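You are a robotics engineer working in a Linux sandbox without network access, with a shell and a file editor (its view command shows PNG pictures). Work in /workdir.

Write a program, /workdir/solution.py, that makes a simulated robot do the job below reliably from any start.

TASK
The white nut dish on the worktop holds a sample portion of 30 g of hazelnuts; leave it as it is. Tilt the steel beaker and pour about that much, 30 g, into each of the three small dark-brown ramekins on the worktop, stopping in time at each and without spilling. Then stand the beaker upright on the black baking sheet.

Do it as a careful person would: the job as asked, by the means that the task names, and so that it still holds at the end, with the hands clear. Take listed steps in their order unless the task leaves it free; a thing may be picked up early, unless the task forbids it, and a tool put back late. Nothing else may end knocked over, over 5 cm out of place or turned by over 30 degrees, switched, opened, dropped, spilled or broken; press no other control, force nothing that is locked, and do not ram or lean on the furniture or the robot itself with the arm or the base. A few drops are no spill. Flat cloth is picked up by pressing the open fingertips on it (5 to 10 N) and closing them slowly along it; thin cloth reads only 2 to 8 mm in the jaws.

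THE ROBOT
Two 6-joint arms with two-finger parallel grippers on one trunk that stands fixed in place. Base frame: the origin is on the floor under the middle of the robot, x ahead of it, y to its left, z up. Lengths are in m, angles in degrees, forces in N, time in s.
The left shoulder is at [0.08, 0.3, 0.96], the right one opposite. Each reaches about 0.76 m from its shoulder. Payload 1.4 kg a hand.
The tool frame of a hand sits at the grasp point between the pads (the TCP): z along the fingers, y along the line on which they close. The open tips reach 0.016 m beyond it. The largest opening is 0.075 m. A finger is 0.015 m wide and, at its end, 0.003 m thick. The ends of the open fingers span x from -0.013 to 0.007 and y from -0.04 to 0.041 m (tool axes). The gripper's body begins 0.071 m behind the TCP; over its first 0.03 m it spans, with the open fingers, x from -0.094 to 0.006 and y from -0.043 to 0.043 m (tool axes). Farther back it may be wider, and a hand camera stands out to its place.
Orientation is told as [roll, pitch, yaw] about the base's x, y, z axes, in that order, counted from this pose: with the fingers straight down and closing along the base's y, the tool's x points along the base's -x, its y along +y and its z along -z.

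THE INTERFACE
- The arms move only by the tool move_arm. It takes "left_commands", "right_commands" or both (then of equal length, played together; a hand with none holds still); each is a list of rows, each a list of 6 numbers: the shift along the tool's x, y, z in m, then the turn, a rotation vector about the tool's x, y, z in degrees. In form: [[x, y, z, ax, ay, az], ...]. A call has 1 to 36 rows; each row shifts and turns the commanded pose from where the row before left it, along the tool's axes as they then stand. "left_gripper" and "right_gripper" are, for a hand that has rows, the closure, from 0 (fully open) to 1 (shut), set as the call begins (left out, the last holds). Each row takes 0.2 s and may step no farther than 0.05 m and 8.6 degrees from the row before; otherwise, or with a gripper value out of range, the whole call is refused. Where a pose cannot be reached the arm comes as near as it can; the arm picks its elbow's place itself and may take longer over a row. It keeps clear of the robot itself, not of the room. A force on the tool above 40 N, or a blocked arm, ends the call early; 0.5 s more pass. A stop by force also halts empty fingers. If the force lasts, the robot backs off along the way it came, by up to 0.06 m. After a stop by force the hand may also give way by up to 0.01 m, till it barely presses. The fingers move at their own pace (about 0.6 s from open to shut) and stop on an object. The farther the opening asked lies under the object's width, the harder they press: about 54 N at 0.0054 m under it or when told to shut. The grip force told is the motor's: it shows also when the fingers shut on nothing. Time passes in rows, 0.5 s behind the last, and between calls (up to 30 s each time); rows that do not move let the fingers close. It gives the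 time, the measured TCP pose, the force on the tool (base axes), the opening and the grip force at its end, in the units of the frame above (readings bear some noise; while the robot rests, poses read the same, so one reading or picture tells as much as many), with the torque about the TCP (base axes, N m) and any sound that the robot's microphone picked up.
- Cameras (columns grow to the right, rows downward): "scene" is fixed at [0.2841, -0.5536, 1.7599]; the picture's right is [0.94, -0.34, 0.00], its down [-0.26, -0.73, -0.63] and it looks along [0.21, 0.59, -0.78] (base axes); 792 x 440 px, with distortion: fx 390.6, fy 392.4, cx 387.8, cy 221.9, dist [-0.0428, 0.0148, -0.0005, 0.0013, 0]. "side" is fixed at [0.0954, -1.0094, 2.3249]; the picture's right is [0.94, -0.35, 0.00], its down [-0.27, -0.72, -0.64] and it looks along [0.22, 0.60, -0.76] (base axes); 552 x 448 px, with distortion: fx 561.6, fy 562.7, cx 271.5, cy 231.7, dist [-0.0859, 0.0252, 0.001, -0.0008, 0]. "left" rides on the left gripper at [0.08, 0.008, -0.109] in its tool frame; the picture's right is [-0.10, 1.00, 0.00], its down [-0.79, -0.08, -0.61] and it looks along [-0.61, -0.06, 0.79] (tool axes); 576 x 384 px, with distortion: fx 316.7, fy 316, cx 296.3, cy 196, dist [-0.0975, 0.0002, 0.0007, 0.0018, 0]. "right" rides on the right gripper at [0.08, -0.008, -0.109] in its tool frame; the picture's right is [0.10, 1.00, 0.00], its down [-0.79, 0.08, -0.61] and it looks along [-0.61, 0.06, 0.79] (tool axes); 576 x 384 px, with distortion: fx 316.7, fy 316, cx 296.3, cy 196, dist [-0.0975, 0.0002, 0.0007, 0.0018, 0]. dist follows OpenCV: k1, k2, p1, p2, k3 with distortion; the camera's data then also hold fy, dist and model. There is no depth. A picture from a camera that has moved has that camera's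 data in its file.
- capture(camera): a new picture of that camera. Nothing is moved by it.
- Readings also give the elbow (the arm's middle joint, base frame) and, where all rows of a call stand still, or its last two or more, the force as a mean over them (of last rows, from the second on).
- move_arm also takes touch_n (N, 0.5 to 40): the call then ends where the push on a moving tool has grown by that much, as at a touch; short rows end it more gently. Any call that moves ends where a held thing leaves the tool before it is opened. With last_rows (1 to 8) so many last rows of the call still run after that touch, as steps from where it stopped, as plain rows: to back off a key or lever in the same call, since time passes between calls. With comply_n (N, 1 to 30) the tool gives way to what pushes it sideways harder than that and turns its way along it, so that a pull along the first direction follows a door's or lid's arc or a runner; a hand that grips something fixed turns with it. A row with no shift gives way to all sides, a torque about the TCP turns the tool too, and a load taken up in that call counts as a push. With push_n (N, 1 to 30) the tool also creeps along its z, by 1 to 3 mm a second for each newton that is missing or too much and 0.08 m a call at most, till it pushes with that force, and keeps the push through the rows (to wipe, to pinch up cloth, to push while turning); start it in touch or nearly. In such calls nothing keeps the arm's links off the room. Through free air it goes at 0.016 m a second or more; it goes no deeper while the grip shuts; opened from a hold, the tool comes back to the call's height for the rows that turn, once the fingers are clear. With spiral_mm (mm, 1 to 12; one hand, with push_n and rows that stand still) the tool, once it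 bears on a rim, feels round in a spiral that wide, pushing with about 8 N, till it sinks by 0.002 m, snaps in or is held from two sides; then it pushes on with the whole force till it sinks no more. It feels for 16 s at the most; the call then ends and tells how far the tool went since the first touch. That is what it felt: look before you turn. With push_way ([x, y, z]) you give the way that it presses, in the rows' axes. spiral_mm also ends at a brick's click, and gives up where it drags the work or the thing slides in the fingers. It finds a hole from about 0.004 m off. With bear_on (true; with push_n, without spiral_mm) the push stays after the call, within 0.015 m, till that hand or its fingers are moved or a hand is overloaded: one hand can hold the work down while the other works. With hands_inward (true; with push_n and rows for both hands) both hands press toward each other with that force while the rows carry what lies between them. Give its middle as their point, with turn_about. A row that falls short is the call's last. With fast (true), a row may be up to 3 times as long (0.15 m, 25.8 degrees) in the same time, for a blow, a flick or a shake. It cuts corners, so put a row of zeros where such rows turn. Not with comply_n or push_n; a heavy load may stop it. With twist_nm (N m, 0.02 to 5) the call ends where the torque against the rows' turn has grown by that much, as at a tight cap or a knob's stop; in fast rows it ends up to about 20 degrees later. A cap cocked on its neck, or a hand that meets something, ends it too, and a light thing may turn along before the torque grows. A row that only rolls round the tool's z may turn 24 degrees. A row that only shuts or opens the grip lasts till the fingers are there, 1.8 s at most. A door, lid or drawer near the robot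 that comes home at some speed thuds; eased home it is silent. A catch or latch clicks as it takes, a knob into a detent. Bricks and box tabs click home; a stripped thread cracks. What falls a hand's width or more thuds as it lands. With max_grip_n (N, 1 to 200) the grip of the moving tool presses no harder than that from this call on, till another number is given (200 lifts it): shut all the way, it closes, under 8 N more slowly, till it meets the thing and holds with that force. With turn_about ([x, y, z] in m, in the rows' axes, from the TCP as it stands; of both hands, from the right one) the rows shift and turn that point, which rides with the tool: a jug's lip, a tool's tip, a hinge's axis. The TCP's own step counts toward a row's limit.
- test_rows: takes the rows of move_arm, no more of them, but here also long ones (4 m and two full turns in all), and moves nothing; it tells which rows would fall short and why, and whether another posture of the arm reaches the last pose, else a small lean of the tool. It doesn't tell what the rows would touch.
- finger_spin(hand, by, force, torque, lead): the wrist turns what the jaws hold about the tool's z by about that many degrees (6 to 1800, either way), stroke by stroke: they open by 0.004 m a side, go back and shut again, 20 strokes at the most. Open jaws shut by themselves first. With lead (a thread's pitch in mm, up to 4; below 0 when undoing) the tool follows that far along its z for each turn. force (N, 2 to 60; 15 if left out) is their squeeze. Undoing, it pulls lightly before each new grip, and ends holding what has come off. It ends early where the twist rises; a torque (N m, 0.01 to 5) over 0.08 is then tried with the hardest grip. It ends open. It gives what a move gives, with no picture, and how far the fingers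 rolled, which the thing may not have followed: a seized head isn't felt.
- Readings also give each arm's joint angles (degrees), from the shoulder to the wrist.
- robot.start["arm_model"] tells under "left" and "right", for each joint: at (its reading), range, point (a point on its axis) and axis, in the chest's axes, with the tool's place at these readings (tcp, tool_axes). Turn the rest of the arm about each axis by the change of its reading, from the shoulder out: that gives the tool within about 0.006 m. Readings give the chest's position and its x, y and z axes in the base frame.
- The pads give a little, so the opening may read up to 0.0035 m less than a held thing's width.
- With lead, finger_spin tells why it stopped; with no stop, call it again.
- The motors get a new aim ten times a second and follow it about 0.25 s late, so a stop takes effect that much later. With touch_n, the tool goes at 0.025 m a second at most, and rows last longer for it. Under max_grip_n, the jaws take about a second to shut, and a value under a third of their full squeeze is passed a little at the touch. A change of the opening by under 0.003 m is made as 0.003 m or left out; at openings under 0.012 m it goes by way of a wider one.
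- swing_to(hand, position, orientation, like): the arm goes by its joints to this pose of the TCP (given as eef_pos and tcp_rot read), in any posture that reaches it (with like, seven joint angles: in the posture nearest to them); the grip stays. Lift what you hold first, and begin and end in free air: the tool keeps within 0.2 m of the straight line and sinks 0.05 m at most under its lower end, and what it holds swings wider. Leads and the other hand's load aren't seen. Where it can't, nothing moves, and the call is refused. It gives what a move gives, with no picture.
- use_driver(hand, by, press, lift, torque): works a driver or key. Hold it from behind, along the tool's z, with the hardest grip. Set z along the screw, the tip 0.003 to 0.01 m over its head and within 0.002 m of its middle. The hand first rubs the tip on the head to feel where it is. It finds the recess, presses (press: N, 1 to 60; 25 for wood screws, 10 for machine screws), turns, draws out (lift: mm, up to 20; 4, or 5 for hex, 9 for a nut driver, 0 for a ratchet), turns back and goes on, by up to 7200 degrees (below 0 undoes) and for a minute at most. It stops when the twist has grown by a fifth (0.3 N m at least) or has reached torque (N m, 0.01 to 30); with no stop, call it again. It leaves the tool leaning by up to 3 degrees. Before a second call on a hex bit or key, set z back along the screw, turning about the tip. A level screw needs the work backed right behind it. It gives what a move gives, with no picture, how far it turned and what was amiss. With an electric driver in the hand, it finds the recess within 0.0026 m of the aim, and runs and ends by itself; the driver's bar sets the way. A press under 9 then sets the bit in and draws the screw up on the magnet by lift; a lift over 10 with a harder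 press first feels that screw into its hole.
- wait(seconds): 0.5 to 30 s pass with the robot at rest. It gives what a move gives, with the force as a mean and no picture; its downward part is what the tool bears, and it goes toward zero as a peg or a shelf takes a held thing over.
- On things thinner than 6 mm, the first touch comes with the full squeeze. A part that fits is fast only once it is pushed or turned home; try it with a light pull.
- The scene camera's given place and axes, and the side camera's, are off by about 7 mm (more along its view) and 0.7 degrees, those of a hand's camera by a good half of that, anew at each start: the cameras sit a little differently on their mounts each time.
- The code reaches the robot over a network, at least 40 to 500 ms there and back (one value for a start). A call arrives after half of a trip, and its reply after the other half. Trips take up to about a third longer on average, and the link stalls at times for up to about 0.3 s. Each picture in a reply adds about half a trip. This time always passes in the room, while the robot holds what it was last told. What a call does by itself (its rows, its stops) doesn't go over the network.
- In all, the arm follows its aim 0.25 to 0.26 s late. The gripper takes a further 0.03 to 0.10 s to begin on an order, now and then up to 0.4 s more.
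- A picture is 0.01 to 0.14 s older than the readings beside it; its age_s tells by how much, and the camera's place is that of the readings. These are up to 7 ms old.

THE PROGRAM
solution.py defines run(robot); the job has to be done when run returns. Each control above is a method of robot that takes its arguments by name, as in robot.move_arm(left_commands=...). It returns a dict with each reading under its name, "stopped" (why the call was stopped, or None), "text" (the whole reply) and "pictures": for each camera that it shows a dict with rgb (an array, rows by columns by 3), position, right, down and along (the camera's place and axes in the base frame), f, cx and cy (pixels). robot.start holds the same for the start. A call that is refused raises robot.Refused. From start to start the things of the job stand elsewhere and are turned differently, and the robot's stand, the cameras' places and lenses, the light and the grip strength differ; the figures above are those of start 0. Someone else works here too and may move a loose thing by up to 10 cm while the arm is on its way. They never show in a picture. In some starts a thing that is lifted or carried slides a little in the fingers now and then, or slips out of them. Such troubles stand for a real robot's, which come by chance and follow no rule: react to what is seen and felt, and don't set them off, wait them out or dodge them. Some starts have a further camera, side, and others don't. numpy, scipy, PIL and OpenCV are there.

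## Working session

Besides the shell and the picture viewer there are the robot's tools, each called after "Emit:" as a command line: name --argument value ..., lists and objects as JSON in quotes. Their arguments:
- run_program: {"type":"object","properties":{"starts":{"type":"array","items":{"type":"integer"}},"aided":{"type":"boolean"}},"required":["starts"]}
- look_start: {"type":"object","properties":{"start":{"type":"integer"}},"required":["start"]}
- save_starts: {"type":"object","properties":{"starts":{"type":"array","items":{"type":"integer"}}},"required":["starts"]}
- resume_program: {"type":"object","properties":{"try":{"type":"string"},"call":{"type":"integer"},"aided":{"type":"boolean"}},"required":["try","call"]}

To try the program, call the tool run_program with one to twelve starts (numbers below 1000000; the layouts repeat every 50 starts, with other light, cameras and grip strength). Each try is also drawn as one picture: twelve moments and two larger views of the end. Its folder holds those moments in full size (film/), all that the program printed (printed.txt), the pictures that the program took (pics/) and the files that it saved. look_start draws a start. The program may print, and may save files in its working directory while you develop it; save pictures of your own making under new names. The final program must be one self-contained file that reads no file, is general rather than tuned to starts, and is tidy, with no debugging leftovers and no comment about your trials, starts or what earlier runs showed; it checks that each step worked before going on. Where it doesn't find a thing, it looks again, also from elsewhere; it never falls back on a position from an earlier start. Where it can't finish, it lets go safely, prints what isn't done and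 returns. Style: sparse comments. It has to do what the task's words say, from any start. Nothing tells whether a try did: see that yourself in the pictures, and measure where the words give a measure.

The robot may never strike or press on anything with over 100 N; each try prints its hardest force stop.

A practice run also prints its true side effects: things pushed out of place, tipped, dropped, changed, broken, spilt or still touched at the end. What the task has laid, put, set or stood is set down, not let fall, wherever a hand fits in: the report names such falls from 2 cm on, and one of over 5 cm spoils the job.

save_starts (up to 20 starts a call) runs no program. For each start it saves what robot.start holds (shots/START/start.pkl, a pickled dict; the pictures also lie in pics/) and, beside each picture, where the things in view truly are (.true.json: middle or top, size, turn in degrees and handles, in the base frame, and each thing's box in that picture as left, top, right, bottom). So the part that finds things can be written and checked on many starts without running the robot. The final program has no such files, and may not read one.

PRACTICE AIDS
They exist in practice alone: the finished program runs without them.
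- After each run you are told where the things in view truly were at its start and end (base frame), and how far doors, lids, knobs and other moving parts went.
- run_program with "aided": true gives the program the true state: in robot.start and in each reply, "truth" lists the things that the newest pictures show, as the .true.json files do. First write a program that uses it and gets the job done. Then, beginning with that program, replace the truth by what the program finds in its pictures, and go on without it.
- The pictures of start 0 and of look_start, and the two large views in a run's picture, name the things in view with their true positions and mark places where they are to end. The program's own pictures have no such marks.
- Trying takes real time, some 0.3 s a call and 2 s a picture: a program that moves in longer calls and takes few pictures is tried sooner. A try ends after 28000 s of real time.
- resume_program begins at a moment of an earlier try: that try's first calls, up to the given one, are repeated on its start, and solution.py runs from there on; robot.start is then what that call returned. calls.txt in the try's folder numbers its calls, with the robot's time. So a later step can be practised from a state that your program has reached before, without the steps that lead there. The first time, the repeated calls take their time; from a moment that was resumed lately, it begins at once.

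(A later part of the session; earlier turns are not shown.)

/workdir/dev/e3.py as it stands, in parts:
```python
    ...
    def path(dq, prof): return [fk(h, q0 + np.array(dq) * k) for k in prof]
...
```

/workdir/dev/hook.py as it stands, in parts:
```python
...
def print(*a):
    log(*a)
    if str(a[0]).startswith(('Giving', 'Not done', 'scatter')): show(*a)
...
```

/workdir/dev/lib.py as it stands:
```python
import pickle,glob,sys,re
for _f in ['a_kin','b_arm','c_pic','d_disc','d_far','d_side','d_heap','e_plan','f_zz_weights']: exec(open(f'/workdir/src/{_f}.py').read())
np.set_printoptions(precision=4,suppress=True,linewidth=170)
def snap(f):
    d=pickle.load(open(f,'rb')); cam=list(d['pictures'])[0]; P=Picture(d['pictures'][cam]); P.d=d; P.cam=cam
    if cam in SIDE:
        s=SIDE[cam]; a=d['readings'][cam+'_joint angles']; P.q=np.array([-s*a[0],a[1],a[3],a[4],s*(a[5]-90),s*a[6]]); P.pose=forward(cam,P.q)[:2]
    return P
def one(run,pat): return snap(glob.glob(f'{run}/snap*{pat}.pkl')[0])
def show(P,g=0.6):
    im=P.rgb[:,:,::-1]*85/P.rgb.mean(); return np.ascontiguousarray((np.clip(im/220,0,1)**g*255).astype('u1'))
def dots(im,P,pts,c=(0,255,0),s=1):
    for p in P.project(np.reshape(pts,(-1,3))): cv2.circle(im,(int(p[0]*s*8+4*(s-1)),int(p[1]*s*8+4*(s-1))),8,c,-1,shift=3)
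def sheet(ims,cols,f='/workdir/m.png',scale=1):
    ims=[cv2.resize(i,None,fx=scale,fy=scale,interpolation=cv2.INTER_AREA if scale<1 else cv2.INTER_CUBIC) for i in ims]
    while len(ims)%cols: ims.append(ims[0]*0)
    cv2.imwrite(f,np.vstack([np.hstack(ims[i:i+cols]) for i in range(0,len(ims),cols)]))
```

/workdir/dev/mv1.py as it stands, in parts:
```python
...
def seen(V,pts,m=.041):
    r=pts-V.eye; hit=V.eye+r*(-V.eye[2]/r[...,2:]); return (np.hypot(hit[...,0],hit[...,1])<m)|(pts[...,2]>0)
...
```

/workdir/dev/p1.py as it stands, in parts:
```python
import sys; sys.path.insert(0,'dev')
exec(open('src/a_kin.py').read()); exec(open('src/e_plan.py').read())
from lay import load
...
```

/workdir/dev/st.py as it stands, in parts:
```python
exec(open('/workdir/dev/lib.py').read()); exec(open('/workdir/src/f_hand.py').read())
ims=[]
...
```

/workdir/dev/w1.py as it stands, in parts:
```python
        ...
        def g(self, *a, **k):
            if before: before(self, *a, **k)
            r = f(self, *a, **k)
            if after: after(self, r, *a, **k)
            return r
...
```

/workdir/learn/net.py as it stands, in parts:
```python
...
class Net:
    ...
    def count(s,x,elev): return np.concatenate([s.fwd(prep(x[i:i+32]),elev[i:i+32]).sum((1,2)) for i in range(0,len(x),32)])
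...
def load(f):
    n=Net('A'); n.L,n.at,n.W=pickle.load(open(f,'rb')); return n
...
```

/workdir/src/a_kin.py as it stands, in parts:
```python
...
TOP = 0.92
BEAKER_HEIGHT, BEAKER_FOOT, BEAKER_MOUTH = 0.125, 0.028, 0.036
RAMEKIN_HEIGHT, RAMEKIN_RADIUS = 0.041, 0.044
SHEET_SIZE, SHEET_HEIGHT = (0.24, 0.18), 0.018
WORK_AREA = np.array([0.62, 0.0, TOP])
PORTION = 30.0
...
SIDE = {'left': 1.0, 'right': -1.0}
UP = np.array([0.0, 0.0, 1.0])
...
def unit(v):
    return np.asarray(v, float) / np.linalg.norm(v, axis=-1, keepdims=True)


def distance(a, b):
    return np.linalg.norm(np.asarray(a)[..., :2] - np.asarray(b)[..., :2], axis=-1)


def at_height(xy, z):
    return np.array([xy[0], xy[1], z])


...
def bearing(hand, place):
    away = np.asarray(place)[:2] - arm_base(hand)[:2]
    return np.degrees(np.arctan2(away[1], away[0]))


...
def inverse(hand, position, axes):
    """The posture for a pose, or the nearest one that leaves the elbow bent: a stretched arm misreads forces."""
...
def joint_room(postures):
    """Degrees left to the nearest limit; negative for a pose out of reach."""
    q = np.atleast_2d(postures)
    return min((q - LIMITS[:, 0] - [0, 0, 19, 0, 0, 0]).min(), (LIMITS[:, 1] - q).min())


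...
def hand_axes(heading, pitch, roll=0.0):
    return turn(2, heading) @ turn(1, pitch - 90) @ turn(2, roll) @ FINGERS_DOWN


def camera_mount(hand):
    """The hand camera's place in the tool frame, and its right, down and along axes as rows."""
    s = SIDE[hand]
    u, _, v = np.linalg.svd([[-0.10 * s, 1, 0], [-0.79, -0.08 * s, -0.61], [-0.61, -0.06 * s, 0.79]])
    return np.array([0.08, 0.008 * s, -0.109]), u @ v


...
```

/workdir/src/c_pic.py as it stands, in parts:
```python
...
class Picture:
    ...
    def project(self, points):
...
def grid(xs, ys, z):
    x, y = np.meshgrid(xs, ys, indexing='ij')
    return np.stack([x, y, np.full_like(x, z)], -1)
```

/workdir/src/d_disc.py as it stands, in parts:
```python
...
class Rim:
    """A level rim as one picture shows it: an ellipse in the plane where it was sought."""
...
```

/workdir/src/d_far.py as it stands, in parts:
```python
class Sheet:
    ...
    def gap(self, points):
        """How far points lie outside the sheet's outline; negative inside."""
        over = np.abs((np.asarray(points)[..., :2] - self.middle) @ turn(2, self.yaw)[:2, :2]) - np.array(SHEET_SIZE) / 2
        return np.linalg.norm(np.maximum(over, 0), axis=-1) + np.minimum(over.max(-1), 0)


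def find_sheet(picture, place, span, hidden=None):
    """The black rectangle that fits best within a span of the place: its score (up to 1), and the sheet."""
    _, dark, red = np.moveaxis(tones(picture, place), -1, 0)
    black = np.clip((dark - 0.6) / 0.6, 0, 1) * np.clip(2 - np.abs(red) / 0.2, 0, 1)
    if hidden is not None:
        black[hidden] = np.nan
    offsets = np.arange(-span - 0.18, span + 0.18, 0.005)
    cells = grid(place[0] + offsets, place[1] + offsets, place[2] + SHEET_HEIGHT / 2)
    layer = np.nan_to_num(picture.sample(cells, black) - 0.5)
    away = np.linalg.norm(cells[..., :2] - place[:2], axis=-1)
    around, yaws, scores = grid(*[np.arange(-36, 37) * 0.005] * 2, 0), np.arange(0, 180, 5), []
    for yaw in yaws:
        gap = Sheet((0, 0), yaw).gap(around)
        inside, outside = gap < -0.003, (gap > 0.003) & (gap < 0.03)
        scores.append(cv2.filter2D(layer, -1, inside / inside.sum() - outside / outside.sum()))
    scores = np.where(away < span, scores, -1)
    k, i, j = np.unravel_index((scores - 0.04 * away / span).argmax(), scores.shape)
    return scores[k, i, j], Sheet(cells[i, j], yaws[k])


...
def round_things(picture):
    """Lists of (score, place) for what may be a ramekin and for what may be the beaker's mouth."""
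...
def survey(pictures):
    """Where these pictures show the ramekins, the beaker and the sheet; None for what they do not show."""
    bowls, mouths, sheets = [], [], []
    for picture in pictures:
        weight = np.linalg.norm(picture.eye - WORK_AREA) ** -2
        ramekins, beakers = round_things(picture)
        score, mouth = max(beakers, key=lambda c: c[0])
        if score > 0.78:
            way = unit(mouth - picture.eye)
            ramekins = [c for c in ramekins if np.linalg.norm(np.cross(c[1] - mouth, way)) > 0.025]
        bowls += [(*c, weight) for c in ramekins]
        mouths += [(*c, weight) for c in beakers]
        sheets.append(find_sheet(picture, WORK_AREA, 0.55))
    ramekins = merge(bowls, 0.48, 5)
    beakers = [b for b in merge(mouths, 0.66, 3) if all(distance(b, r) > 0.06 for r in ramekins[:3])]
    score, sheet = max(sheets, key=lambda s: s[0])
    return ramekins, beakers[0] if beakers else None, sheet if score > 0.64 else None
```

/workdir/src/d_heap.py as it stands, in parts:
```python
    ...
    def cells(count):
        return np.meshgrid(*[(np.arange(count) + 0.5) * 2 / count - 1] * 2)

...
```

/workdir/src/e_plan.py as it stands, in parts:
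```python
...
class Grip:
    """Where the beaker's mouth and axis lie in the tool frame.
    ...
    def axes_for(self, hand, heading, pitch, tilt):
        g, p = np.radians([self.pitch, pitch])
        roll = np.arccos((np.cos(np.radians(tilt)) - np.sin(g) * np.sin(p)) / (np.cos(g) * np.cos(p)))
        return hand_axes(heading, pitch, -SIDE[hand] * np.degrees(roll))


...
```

View /workdir/m.png

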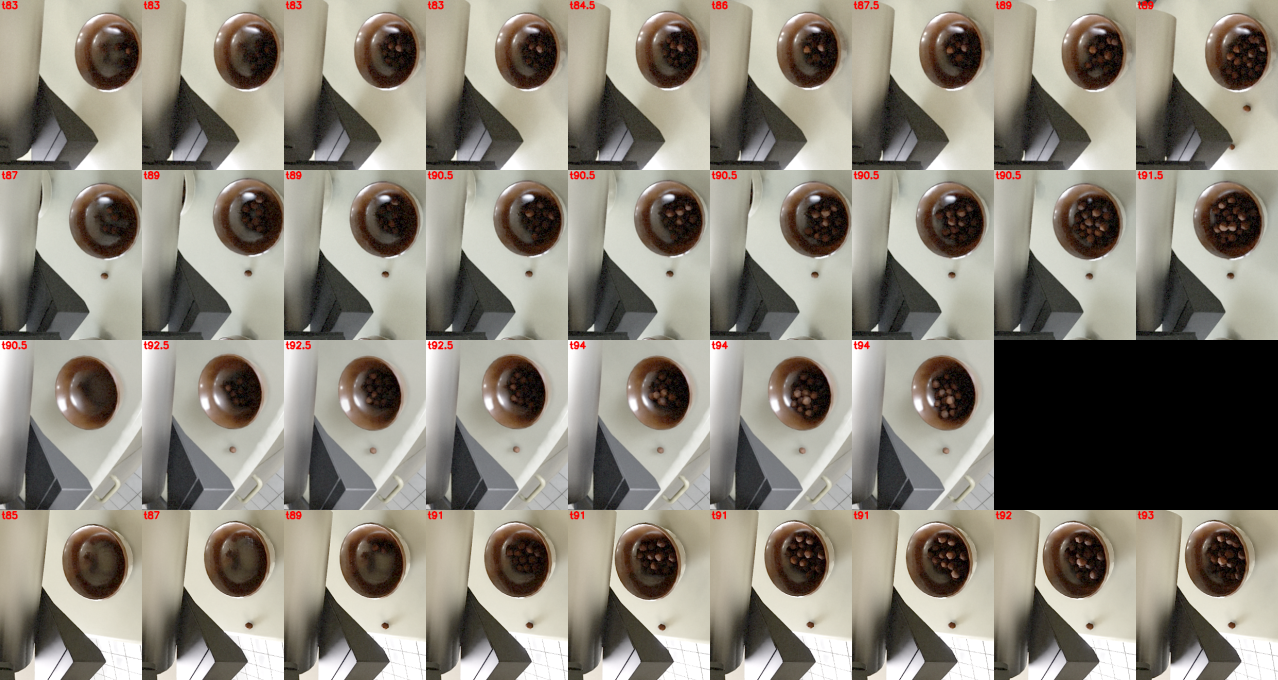

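```bash
cd /workdir; cat > dev/v1.py <<'E'
exec(open('/workdir/dev/lib.py').read())
ims=[]
opts=[(.6,-.22,.22,76),(.62,-.05,.25,74),(.62,-.06,.27,72),(.64,-.09,.26,70)]
for h,f in ('right','029_start33/snap_012*'),('left','029_start36/snap_018*'):
    P=snap(glob.glob('/workdir/runs/'+f)[0]); p0,A0=P.pose; i=show(P,.5); g=Grip(-.3); eye,cam=camera_mount(h)
    for (sx,sy,aw,tl),c in zip(opts,[(255,255,255),(0,255,0),(0,0,255),(255,128,0)]):
        sight=eye+aw*unit(np.array([-SIDE[h]*sx,sy,1])@cam); o=''
        for pitch in 28,20,14:
            A=g.axes_for(h,0,pitch,tl); p=-A@sight; a=A@g.axis; lip=p+A@g.mouth-BEAKER_MOUTH*unit(UP-a[2]*a)
            o+=' p%d lip %s el %.0f'%(pitch,(1000*lip).round(),np.degrees(np.arcsin(unit(p+A@eye)[2])))
            if pitch==28: dots(i,P,p0+((RAMEKIN_RADIUS*Rim.WAYS-p)@A)@A0.T,c)
        print(h,sx,sy,aw,tl,o)
    ims.append(i)
sheet(ims,2,scale=1.2)
E
python dev/v1.py; ls learn; grep -n "elev\|away\|dist" learn/*.py | head -20
```

```text
right 0.6 -0.22 0.22 76  p28 lip [-15.  59. 103.] el 54 p20 lip [-34.  54. 102.] el 47 p14 lip [-48.  50. 100.] el 41
right 0.62 -0.05 0.25 74  p28 lip [ -8.  15. 123.] el 51 p20 lip [-30.   9. 121.] el 44 p14 lip [-46.   4. 117.] el 39
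right 0.62 -0.06 0.27 72  p28 lip [-17.   2. 140.] el 49 p20 lip [-42.  -4. 136.] el 43 p14 lip [-59.  -9. 130.] el 37
right 0.64 -0.09 0.26 70  p28 lip [-13.   8. 136.] el 49 p20 lip [-37.   3. 133.] el 42 p14 lip [-55.  -2. 128.] el 37
left 0.6 -0.22 0.22 76  p28 lip [-15. -59. 103.] el 54 p20 lip [-34. -54. 102.] el 47 p14 lip [-48. -50. 100.] el 41
left 0.62 -0.05 0.25 74  p28 lip [ -8. -15. 123.] el 51 p20 lip [-30.  -9. 121.] el 44 p14 lip [-46.  -4. 117.] el 39
left 0.62 -0.06 0.27 72  p28 lip [-17.  -2. 140.] el 49 p20 lip [-42.   4. 136.] el 43 p14 lip [-59.   9. 130.] el 37
left 0.64 -0.09 0.26 70  p28 lip [-13.  -8. 136.] el 49 p20 lip [-37.  -3. 133.] el 42 p14 lip [-55.   2. 128.] el 37
P.json
a.log
a.pkl
a0.pkl
b.log
b.pkl
build.py
dose.py
empties.pkl
ev.py
fit.py
g1.log
g2.log
gen.py
heap_head.py
look.py
net.py
real.py
synth.py
train.py
x1.npy
x2.npy
y1.npz
y2.npz
zoom.py
learn/ev.py:14:def cnt(net,V): return net.count(np.array([small(v) for v in V]),np.array([v['elev'] for v in V],f4))*1.08
learn/gen.py:7:    for im,elev,uv,cc in out[:N-i]:
learn/gen.py:8:        X[i]=np.rint(np.sqrt(np.clip(im/2.6,0,1))*255); Y[i]=n,elev
learn/heap_head.py:21:    elevation = np.degrees(np.arcsin(unit(rim.picture.eye - rim.place)[2]))
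learn/heap_head.py:25:            x = np.dstack([x, *cells(16), np.full((16, 16), elevation / 10 - 5)])
learn/net.py:27:    def fwd(s,x,elev):
learn/net.py:30:            if i==s.at: x=np.concatenate([x,np.stack(np.broadcast_arrays(u16,v16,((elev-50)/10)[:,None,None]),-1).astype(f4)],-1)
learn/net.py:41:    def count(s,x,elev): return np.concatenate([s.fwd(prep(x[i:i+32]),elev[i:i+32]).sum((1,2)) for i in range(0,len(x),32)])
learn/real.py:10:            if np.isnan(I[np.hypot(*np.meshgrid(*[np.linspace(-1,1,177)]*2))<.95]).any() or W[0]['q']<.85 or not .19<W[0]['dist']<.26: continue
learn/real.py:11:            out.append((cv2.resize(np.nan_to_num(I,nan=.6).astype('f4'),(88,88),interpolation=cv2.INTER_AREA),W[0]['elev'],name,tag))
learn/synth.py:69:def render(g,B,c,rad,alb,Ls,look,elev,dist,back=None):
learn/synth.py:70:    L,C,W=Ls; eye=(dirs(-90.,elev)*dist).astype(f4); t=((np.arange(M)+.5)/M*2-1)*44*(1+g.normal()*.006); u,v=np.meshgrid(t+g.normal()*.3,-t+g.normal()*.4)
learn/synth.py:110:def camera(g,im,elev,K):
learn/synth.py:112:    s=P['blur']*g.uniform(.55,1.5); im=cv2.GaussianBlur(im,(0,0),s,sigmaY=s/np.sin(np.radians(elev)))
learn/synth.py:125:        elev=g.uniform(38,70); dist=g.uniform(195,250); back=None
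learn/synth.py:127:            back,e0=EMPTY[g.integers(len(EMPTY))]; elev=np.clip(e0+g.normal()*4+(g.uniform(0,12) if g.random()<.3 else 0),38,72)
learn/synth.py:130:        im=camera(g,render(g,B,cc,rad,alb,Ls,look,elev,dist,back),elev,K)
learn/synth.py:131:        eye=dirs(-90.,elev)*dist; r=cc-eye; uv=(eye+r*(-eye[2]/r[:,2:]))[:,:2]/44*[1,-1]
learn/synth.py:132:        out.append((im,elev,uv,cc))
```

View /workdir/m.png

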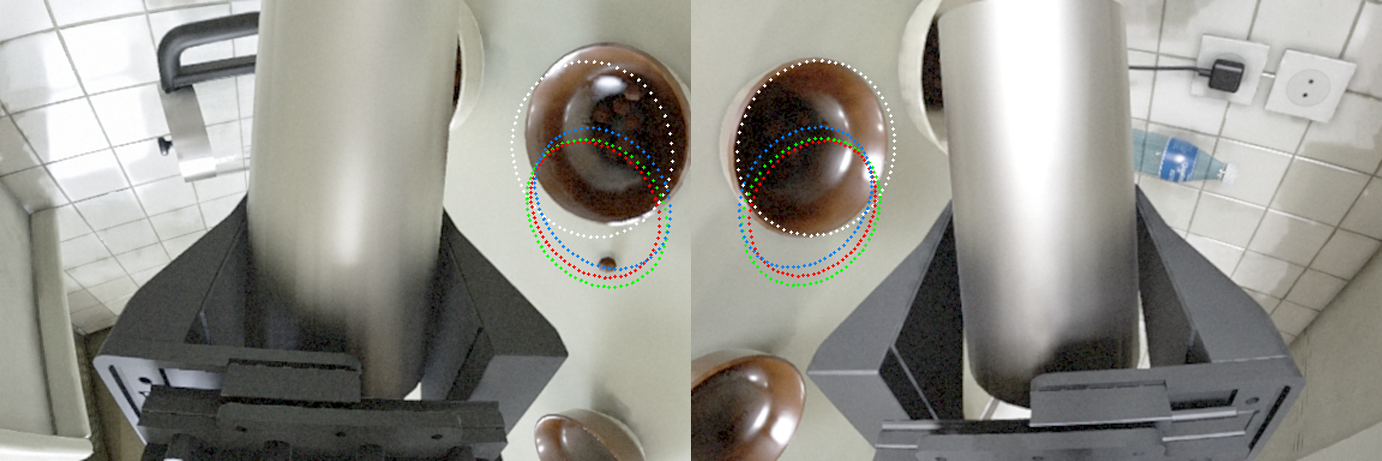

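```bash
cd /workdir; ls runs/029_start10; cat > dev/s10.py <<'E'
exec(open('/workdir/dev/lib.py').read())
run=sys.argv[1]; ims=[]
for f in sorted(glob.glob(f'/workdir/runs/{run}/snap*'))[:6]:
    P=snap(f); r,b=round_things(P); s,S=find_sheet(P,WORK_AREA,.55)
    print(f[-22:],'ram',[(round(float(a),2),tuple((1000*p[:2]).round().astype(int).tolist())) for a,p in r[:4]],'\n   beaker',[(round(float(a),2),tuple((1000*p[:2]).round().astype(int).tolist())) for a,p in sorted(b,key=lambda c:-c[0])[:3]],'sheet %.2f'%s,S.middle,S.yaw)
    i=show(P,.6); ims.append(cv2.resize(i,(640,int(640*i.shape[0]/i.shape[1]))))
H=max(i.shape[0] for i in ims); sheet([np.pad(i,((0,H-i.shape[0]),(0,0),(0,0))) for i in ims],2)
E
python dev/s10.py 029_start10
```

```text
calls.txt
film
film.png
log.txt
pics
printed.txt
snap_001_scene_far.pkl
snap_002_side_far.pkl
snap_003_left_far.pkl
snap_004_right_far.pkl
snap_005_left_far.pkl
snap_006_right_far.pkl
solution.py
snap_001_scene_far.pkl ram [(0.72, (452, 11)), (0.69, (584, 50)), (0.67, (464, 248)), (0.53, (617, -25))] 
   beaker [(0.98, (593, -127)), (0.57, (449, -91)), (0.45, (563, -61))] sheet 0.55 [ 0.41 -0.3 ] 85
/snap_002_side_far.pkl ram [(0.74, (431, 20)), (0.7, (566, 56)), (0.69, (440, 257)), (0.38, (593, -28))] 
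   beaker [(0.65, (581, -124)), (0.58, (560, -46)), (0.56, (434, -79))] sheet 0.59 [ 0.39  -0.305] 85
/snap_003_left_far.pkl ram [(0.49, (590, 35)), (0.33, (464, -1)), (0.28, (752, 56)), (0.15, (749, -481))] 
   beaker [(0.57, (509, 107)), (0.27, (422, 83)), (0.25, (656, 251))] sheet 0.43 [0.94  0.235] 95
snap_004_right_far.pkl ram [(0.62, (617, 113)), (0.49, (752, -7)), (0.29, (584, 47)), (0.04, (785, -367))] 
   beaker [(0.75, (614, -97)), (0.4, (509, -49)), (0.17, (710, 50))] sheet 0.52 [0.995 0.33 ] 140
/snap_005_left_far.pkl ram [(0.56, (452, -10)), (0.55, (584, 32)), (0.23, (737, 65)), (0.07, (854, -49))] 
   beaker [(0.55, (494, 83)), (0.44, (410, 62)), (0.3, (410, -70))] sheet 0.51 [ 0.445 -0.35 ] 80
snap_006_right_far.pkl ram [(0.69, (452, 44)), (0.64, (602, 95)), (0.52, (752, -49)), (0.13, (560, 38))] 
   beaker [(0.77, (599, -112)), (0.7, (413, -52)), (0.57, (500, -28))] sheet 0.49 [0.965 0.3  ] 145
```

View /workdir/m.png

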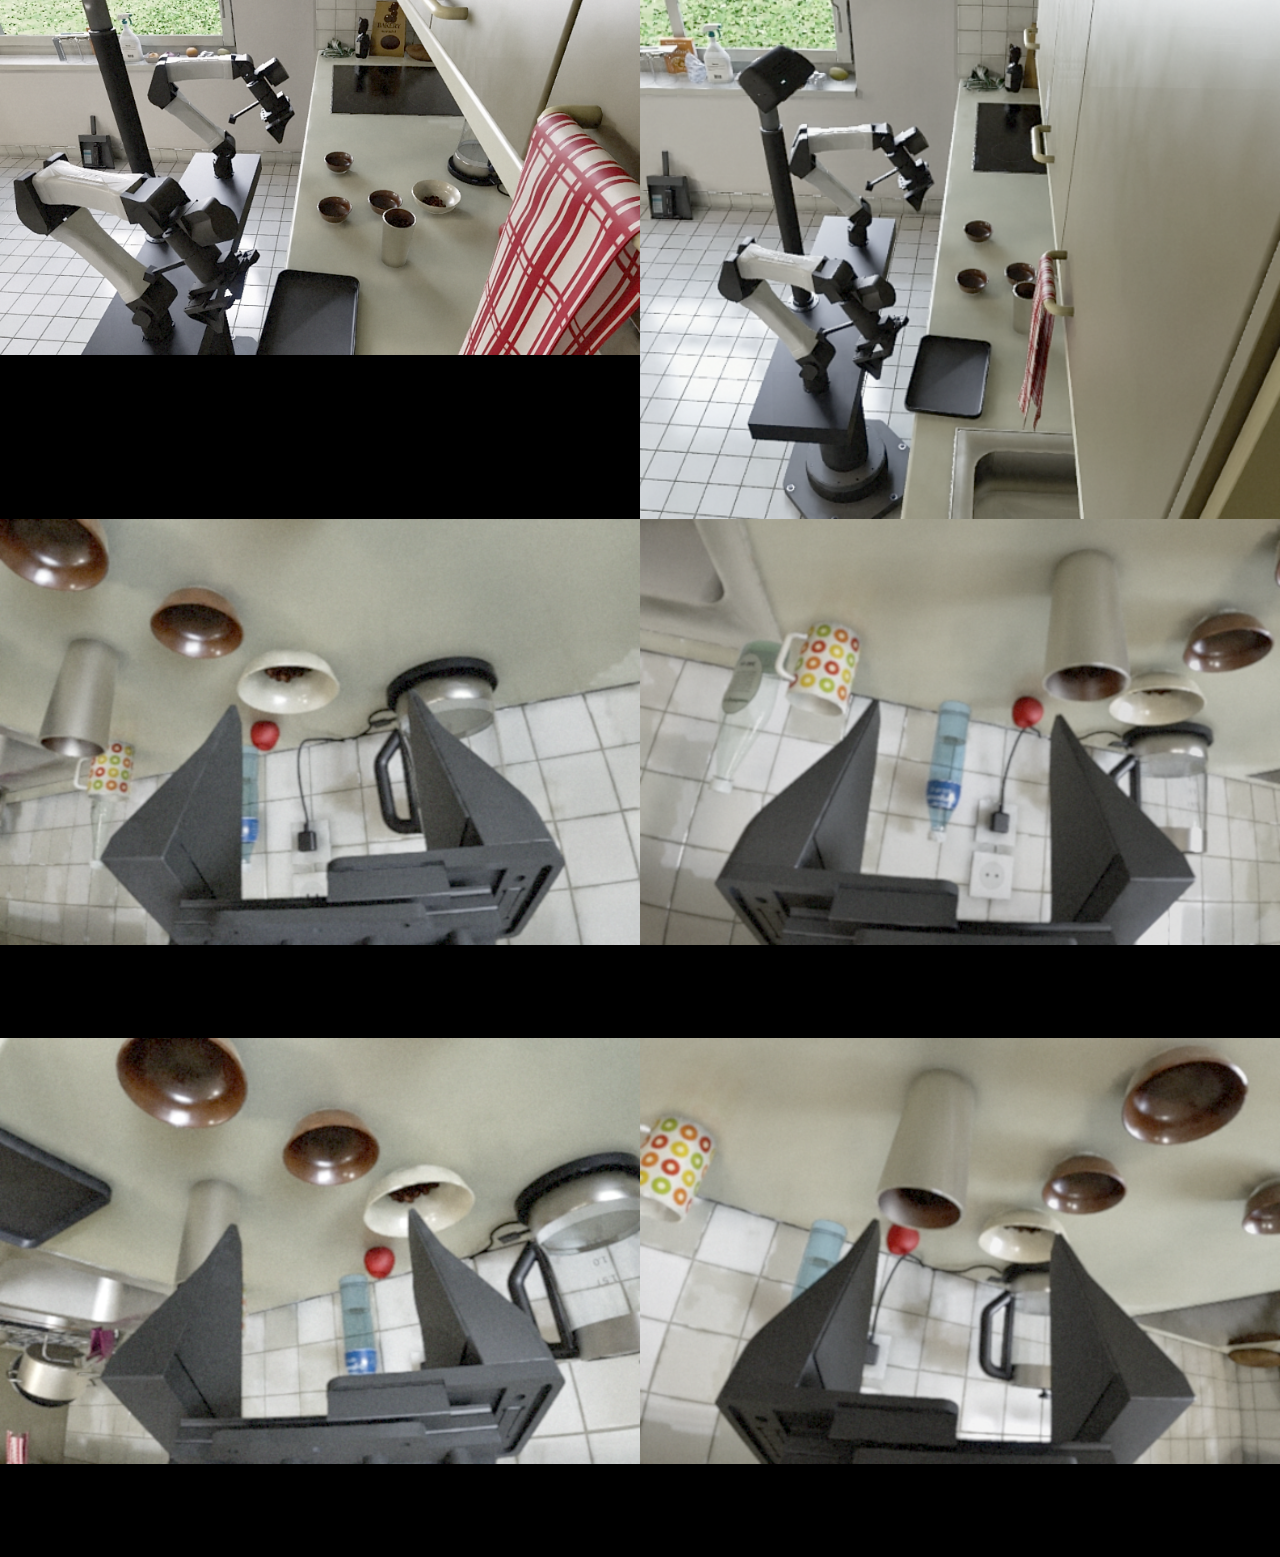

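```bash
cd /workdir; cat > dev/sh1.py <<'E'
exec(open('/workdir/dev/lib.py').read()); sys.path.insert(0,'dev'); from lay import load
from multiprocessing import Pool
cv2.setNumThreads(1); L=load(); jobs=[(s,c,None) for s in L for c in L[s]['st']['pictures'] if c in('scene','side')]; seen=set()
for f in sorted(glob.glob('/workdir/runs/02*/snap_00[12]_s*far*')):
    s=int(f.split('start')[1].split('/')[0]); c=f.split('_')[-2]
    if (s,c) not in seen: seen.add((s,c)); jobs.append((s,c,f))
def job(x):
    s,c,f=x; P=snap(f) if f else Picture(L[s%50]['st']['pictures'][c]); t=np.array(L[s%50]['sheet'][0]['centre'])
    a,S=find_sheet(P,WORK_AREA,.55); b,_=find_sheet(P,at_height(t,TOP),.04)
    H=np.zeros(P.rgb.shape[:2],np.uint8); T=Sheet(t,L[s%50]['sheet'][0]['yaw']); g=grid(*[np.arange(-.2,.2,.002)+v for v in t[:2]],TOP+.01).reshape(-1,3); cv2.fillConvexPoly(H,cv2.convexHull(P.project(g[T.gap(g)<.02]).astype(np.int32)),1)
    w,W=find_sheet(P,WORK_AREA,.55,H>0)
    return s,c,bool(f),a,distance(S.middle,t),b,w,W.middle
with Pool(2) as P: R=P.map(job,jobs)
for r in R:
    if r[3]<.72 or r[4]>.04 or r[6]>.5: print(r[0],r[1],r[2],'best %.2f off %.3f true %.2f false %.2f'%r[3:7],r[7])
print(len(R),np.percentile([r[6] for r in R],[25,50,75,90,100]))
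E
time python dev/sh1.py
```

```text
3 side False best 0.82 off 0.007 true 0.82 false 0.56 [ 0.075 -0.025]
4 side False best 0.58 off 0.022 true 0.57 false 0.46 [0.455 0.47 ]
6 scene False best 0.50 off 0.043 true 0.46 false 0.46 [0.43  0.505]
6 side False best 0.60 off 0.023 true 0.59 false 0.36 [ 0.52  -0.275]
9 scene False best 0.95 off 0.005 true 0.95 false 0.51 [ 0.075 -0.035]
10 scene False best 0.45 off 0.249 true 0.30 false 0.52 [ 0.205 -0.165]
10 side False best 0.50 off 0.089 true 0.38 false 0.45 [ 0.245 -0.17 ]
13 scene False best 0.90 off 0.008 true 0.87 false 0.55 [ 0.46  -0.245]
16 scene False best 0.96 off 0.007 true 0.96 false 0.51 [ 0.39 -0.26]
17 scene False best 0.82 off 0.046 true 0.74 false 0.47 [ 0.36  -0.155]
17 side False best 0.92 off 0.007 true 0.93 false 0.51 [ 0.28  -0.265]
21 scene False best 0.71 off 0.015 true 0.73 false 0.46 [ 0.075 -0.065]
23 side False best 0.80 off 0.009 true 0.81 false 0.55 [ 0.09 -0.11]
24 side False best 0.88 off 0.009 true 0.88 false 0.66 [ 0.09 -0.14]
28 scene False best 0.49 off 0.021 true 0.51 false 0.45 [ 0.35 -0.2 ]
28 side False best 0.93 off 0.005 true 0.93 false 0.54 [ 0.08 -0.1 ]
29 side False best 0.76 off 0.010 true 0.77 false 0.51 [ 0.09  -0.145]
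30 side False best 0.95 off 0.006 true 0.95 false 0.51 [ 0.39 -0.25]
32 scene False best 0.60 off 0.375 true 0.67 false 0.60 [ 0.12 -0.1 ]
32 side False best 0.91 off 0.006 true 0.92 false 0.66 [ 0.085 -0.02 ]
35 scene False best 0.69 off 0.013 true 0.67 false 0.46 [ 0.44  -0.065]
35 side False best 0.68 off 0.014 true 0.70 false 0.31 [ 0.08 -0.1 ]
36 side False best 0.89 off 0.008 true 0.90 false 0.54 [0.075 0.035]
38 scene False best 0.67 off 0.009 true 0.66 false 0.48 [0.07 0.  ]
12 side True best 0.93 off 0.018 true 0.93 false 0.53 [0.075 0.045]
15 side True best 0.97 off 0.006 true 0.97 false 0.52 [ 0.2   -0.265]
18 scene True best 0.85 off 0.013 true 0.84 false 0.52 [ 0.115 -0.12 ]
22 scene True best 0.91 off 0.016 true 0.92 false 0.54 [ 0.08 -0.02]
22 side True best 0.98 off 0.007 true 0.98 false 0.56 [ 0.185 -0.275]
30 side True best 0.95 off 0.006 true 0.95 false 0.50 [ 0.155 -0.1  ]
113 scene True best 0.92 off 0.004 true 0.94 false 0.51 [ 0.185 -0.33 ]
65 side True best 0.94 off 0.006 true 0.95 false 0.50 [ 0.15  -0.285]
1 scene True best 0.95 off 0.016 true 0.96 false 0.51 [ 0.175 -0.32 ]
33 scene True best 0.96 off 0.013 true 0.96 false 0.54 [ 0.24  -0.185]
10 scene True best 0.55 off 0.019 true 0.62 false 0.50 [ 0.125 -0.06 ]
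10 side True best 0.59 off 0.008 true 0.64 false 0.54 [ 0.12  -0.015]
120 [0.4385 0.4663 0.496  0.531  0.6644]
real	0m42.578s
user	1m14.912s
sys	0m5.458s
```

```bash
cd /workdir; python - <<'E'
def sub(f,a,b,n=1):
    s=open(f).read(); assert s.count(a)==n,(f,a,s.count(a)); open(f,'w').write(s.replace(a,b))
P='src/e_plan.py'; H='src/f_hand.py'; J='src/f_job.py'; F='src/d_far.py'; A='src/a_kin.py'
sub(A,"WORK_AREA = np.array([0.62, 0.0, TOP])","WORK_AREA, NEAREST = np.array([0.62, 0.0, TOP]), 0.33")
sub(F,"scores = np.where(away < span, scores, -1)","scores = np.where((away < span) & (cells[..., 0] > NEAREST), scores, -1)")
sub(F,"sheet if score > 0.64 else None","sheet if score > 0.54 else None")
E
sed -i 's/if r\[3\]<.72 or r\[4\]>.04 or r\[6\]>.5/if r[3]<.66 or r[4]>.04 or r[6]>.47/' dev/sh1.py; python dev/sh1.py
python - <<'E'
exec(open('/workdir/dev/lib.py').read())
for h in 'right','left':
  eye,camera=camera_mount(h)
  for t in ([.5,-.3],[.68,-.3],[.55,-.05],[.7,-.05]) if h=='right' else ([.5,.15],[.68,.15]):
    t=at_height(t,TOP); o=''
    for pitch,aw,up in (80,.48,-.15),(85,.42,-.25),(90,.42,-.2),(80,.44,-.28):
        A=hand_axes(bearing(h,t),pitch); p=t-A@(eye+aw*unit(np.array([0,up,1])@camera)); q=inverse(h,p,A); o+=' | %s room %.0f'%((p*1000).round(),joint_room(q))
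    print(h,t[:2],o)
E
```

```text
0 side False best 0.95 off 0.018 true 0.96 false 0.50 [ 0.34  -0.245]
2 scene False best 0.89 off 0.002 true 0.91 false 0.48 [0.505 0.425]
4 side False best 0.58 off 0.022 true 0.57 false 0.46 [0.455 0.47 ]
5 scene False best 0.93 off 0.019 true 0.92 false 0.47 [0.515 0.485]
6 scene False best 0.50 off 0.043 true 0.46 false 0.46 [0.43  0.505]
6 side False best 0.60 off 0.023 true 0.59 false 0.36 [ 0.52  -0.275]
7 side False best 0.95 off 0.011 true 0.94 false 0.48 [ 0.38  -0.265]
10 scene False best 0.41 off 0.051 true 0.30 false 0.30 [0.88 0.22]
10 side False best 0.50 off 0.089 true 0.38 false 0.42 [ 0.57  -0.545]
12 scene False best 0.81 off 0.018 true 0.80 false 0.48 [0.425 0.485]
13 scene False best 0.90 off 0.008 true 0.87 false 0.55 [ 0.46  -0.245]
15 scene False best 0.90 off 0.001 true 0.93 false 0.49 [ 0.345 -0.435]
15 side False best 0.89 off 0.006 true 0.89 false 0.48 [0.4 0.4]
16 scene False best 0.96 off 0.007 true 0.96 false 0.51 [ 0.39 -0.26]
17 scene False best 0.82 off 0.046 true 0.74 false 0.47 [ 0.36  -0.155]
18 scene False best 0.85 off 0.016 true 0.88 false 0.49 [ 0.45  -0.245]
21 side False best 0.86 off 0.025 true 0.86 false 0.50 [0.37 0.38]
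28 scene False best 0.49 off 0.021 true 0.51 false 0.45 [ 0.35 -0.2 ]
29 scene False best 0.86 off 0.013 true 0.85 false 0.50 [ 0.415 -0.165]
30 side False best 0.95 off 0.006 true 0.95 false 0.51 [ 0.39 -0.25]
31 side False best 0.84 off 0.014 true 0.81 false 0.48 [ 0.435 -0.235]
32 scene False best 0.54 off 0.017 true 0.67 false 0.36 [ 0.515 -0.255]
34 side False best 0.92 off 0.002 true 0.92 false 0.49 [ 0.36 -0.23]
37 scene False best 0.83 off 0.012 true 0.83 false 0.50 [ 0.355 -0.175]
10 scene True best 0.55 off 0.019 true 0.62 false 0.34 [ 0.405 -0.255]
10 side True best 0.59 off 0.008 true 0.64 false 0.42 [ 0.57  -0.545]
120 [0.3605 0.3649 0.4534 0.4757 0.5528]
right [ 0.5 -0.3]  | [ 296. -315. 1199.] room -38 | [ 389. -309. 1187.] room -32 | [ 394. -310. 1187.] room -35 | [ 365. -308. 1200.] room -31
right [ 0.68 -0.3 ]  | [ 476. -315. 1199.] room -23 | [ 569. -309. 1187.] room -20 | [ 574. -310. 1187.] room -23 | [ 545. -308. 1200.] room -18
right [ 0.55 -0.05]  | [ 375. -156. 1199.] room -28 | [ 455. -108. 1187.] room -24 | [ 461. -107. 1187.] room -27 | [ 434. -119. 1200.] room -23
right [ 0.7  -0.05]  | [ 515. -138. 1199.] room -18 | [ 599.  -98. 1187.] room -16 | [ 605.  -98. 1187.] room -20 | [ 577. -107. 1200.] room -14
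left [0.5  0.15]  | [ 312.  230. 1199.] room -35 | [ 397.  194. 1187.] room -30 | [ 403.  194. 1187.] room -33 | [ 375.  201. 1200.] room -29
left [0.68 0.15]  | [ 485.  213. 1199.] room -21 | [ 574.  184. 1187.] room -19 | [ 580.  185. 1187.] room -22 | [ 551.  190. 1200.] room -17
```

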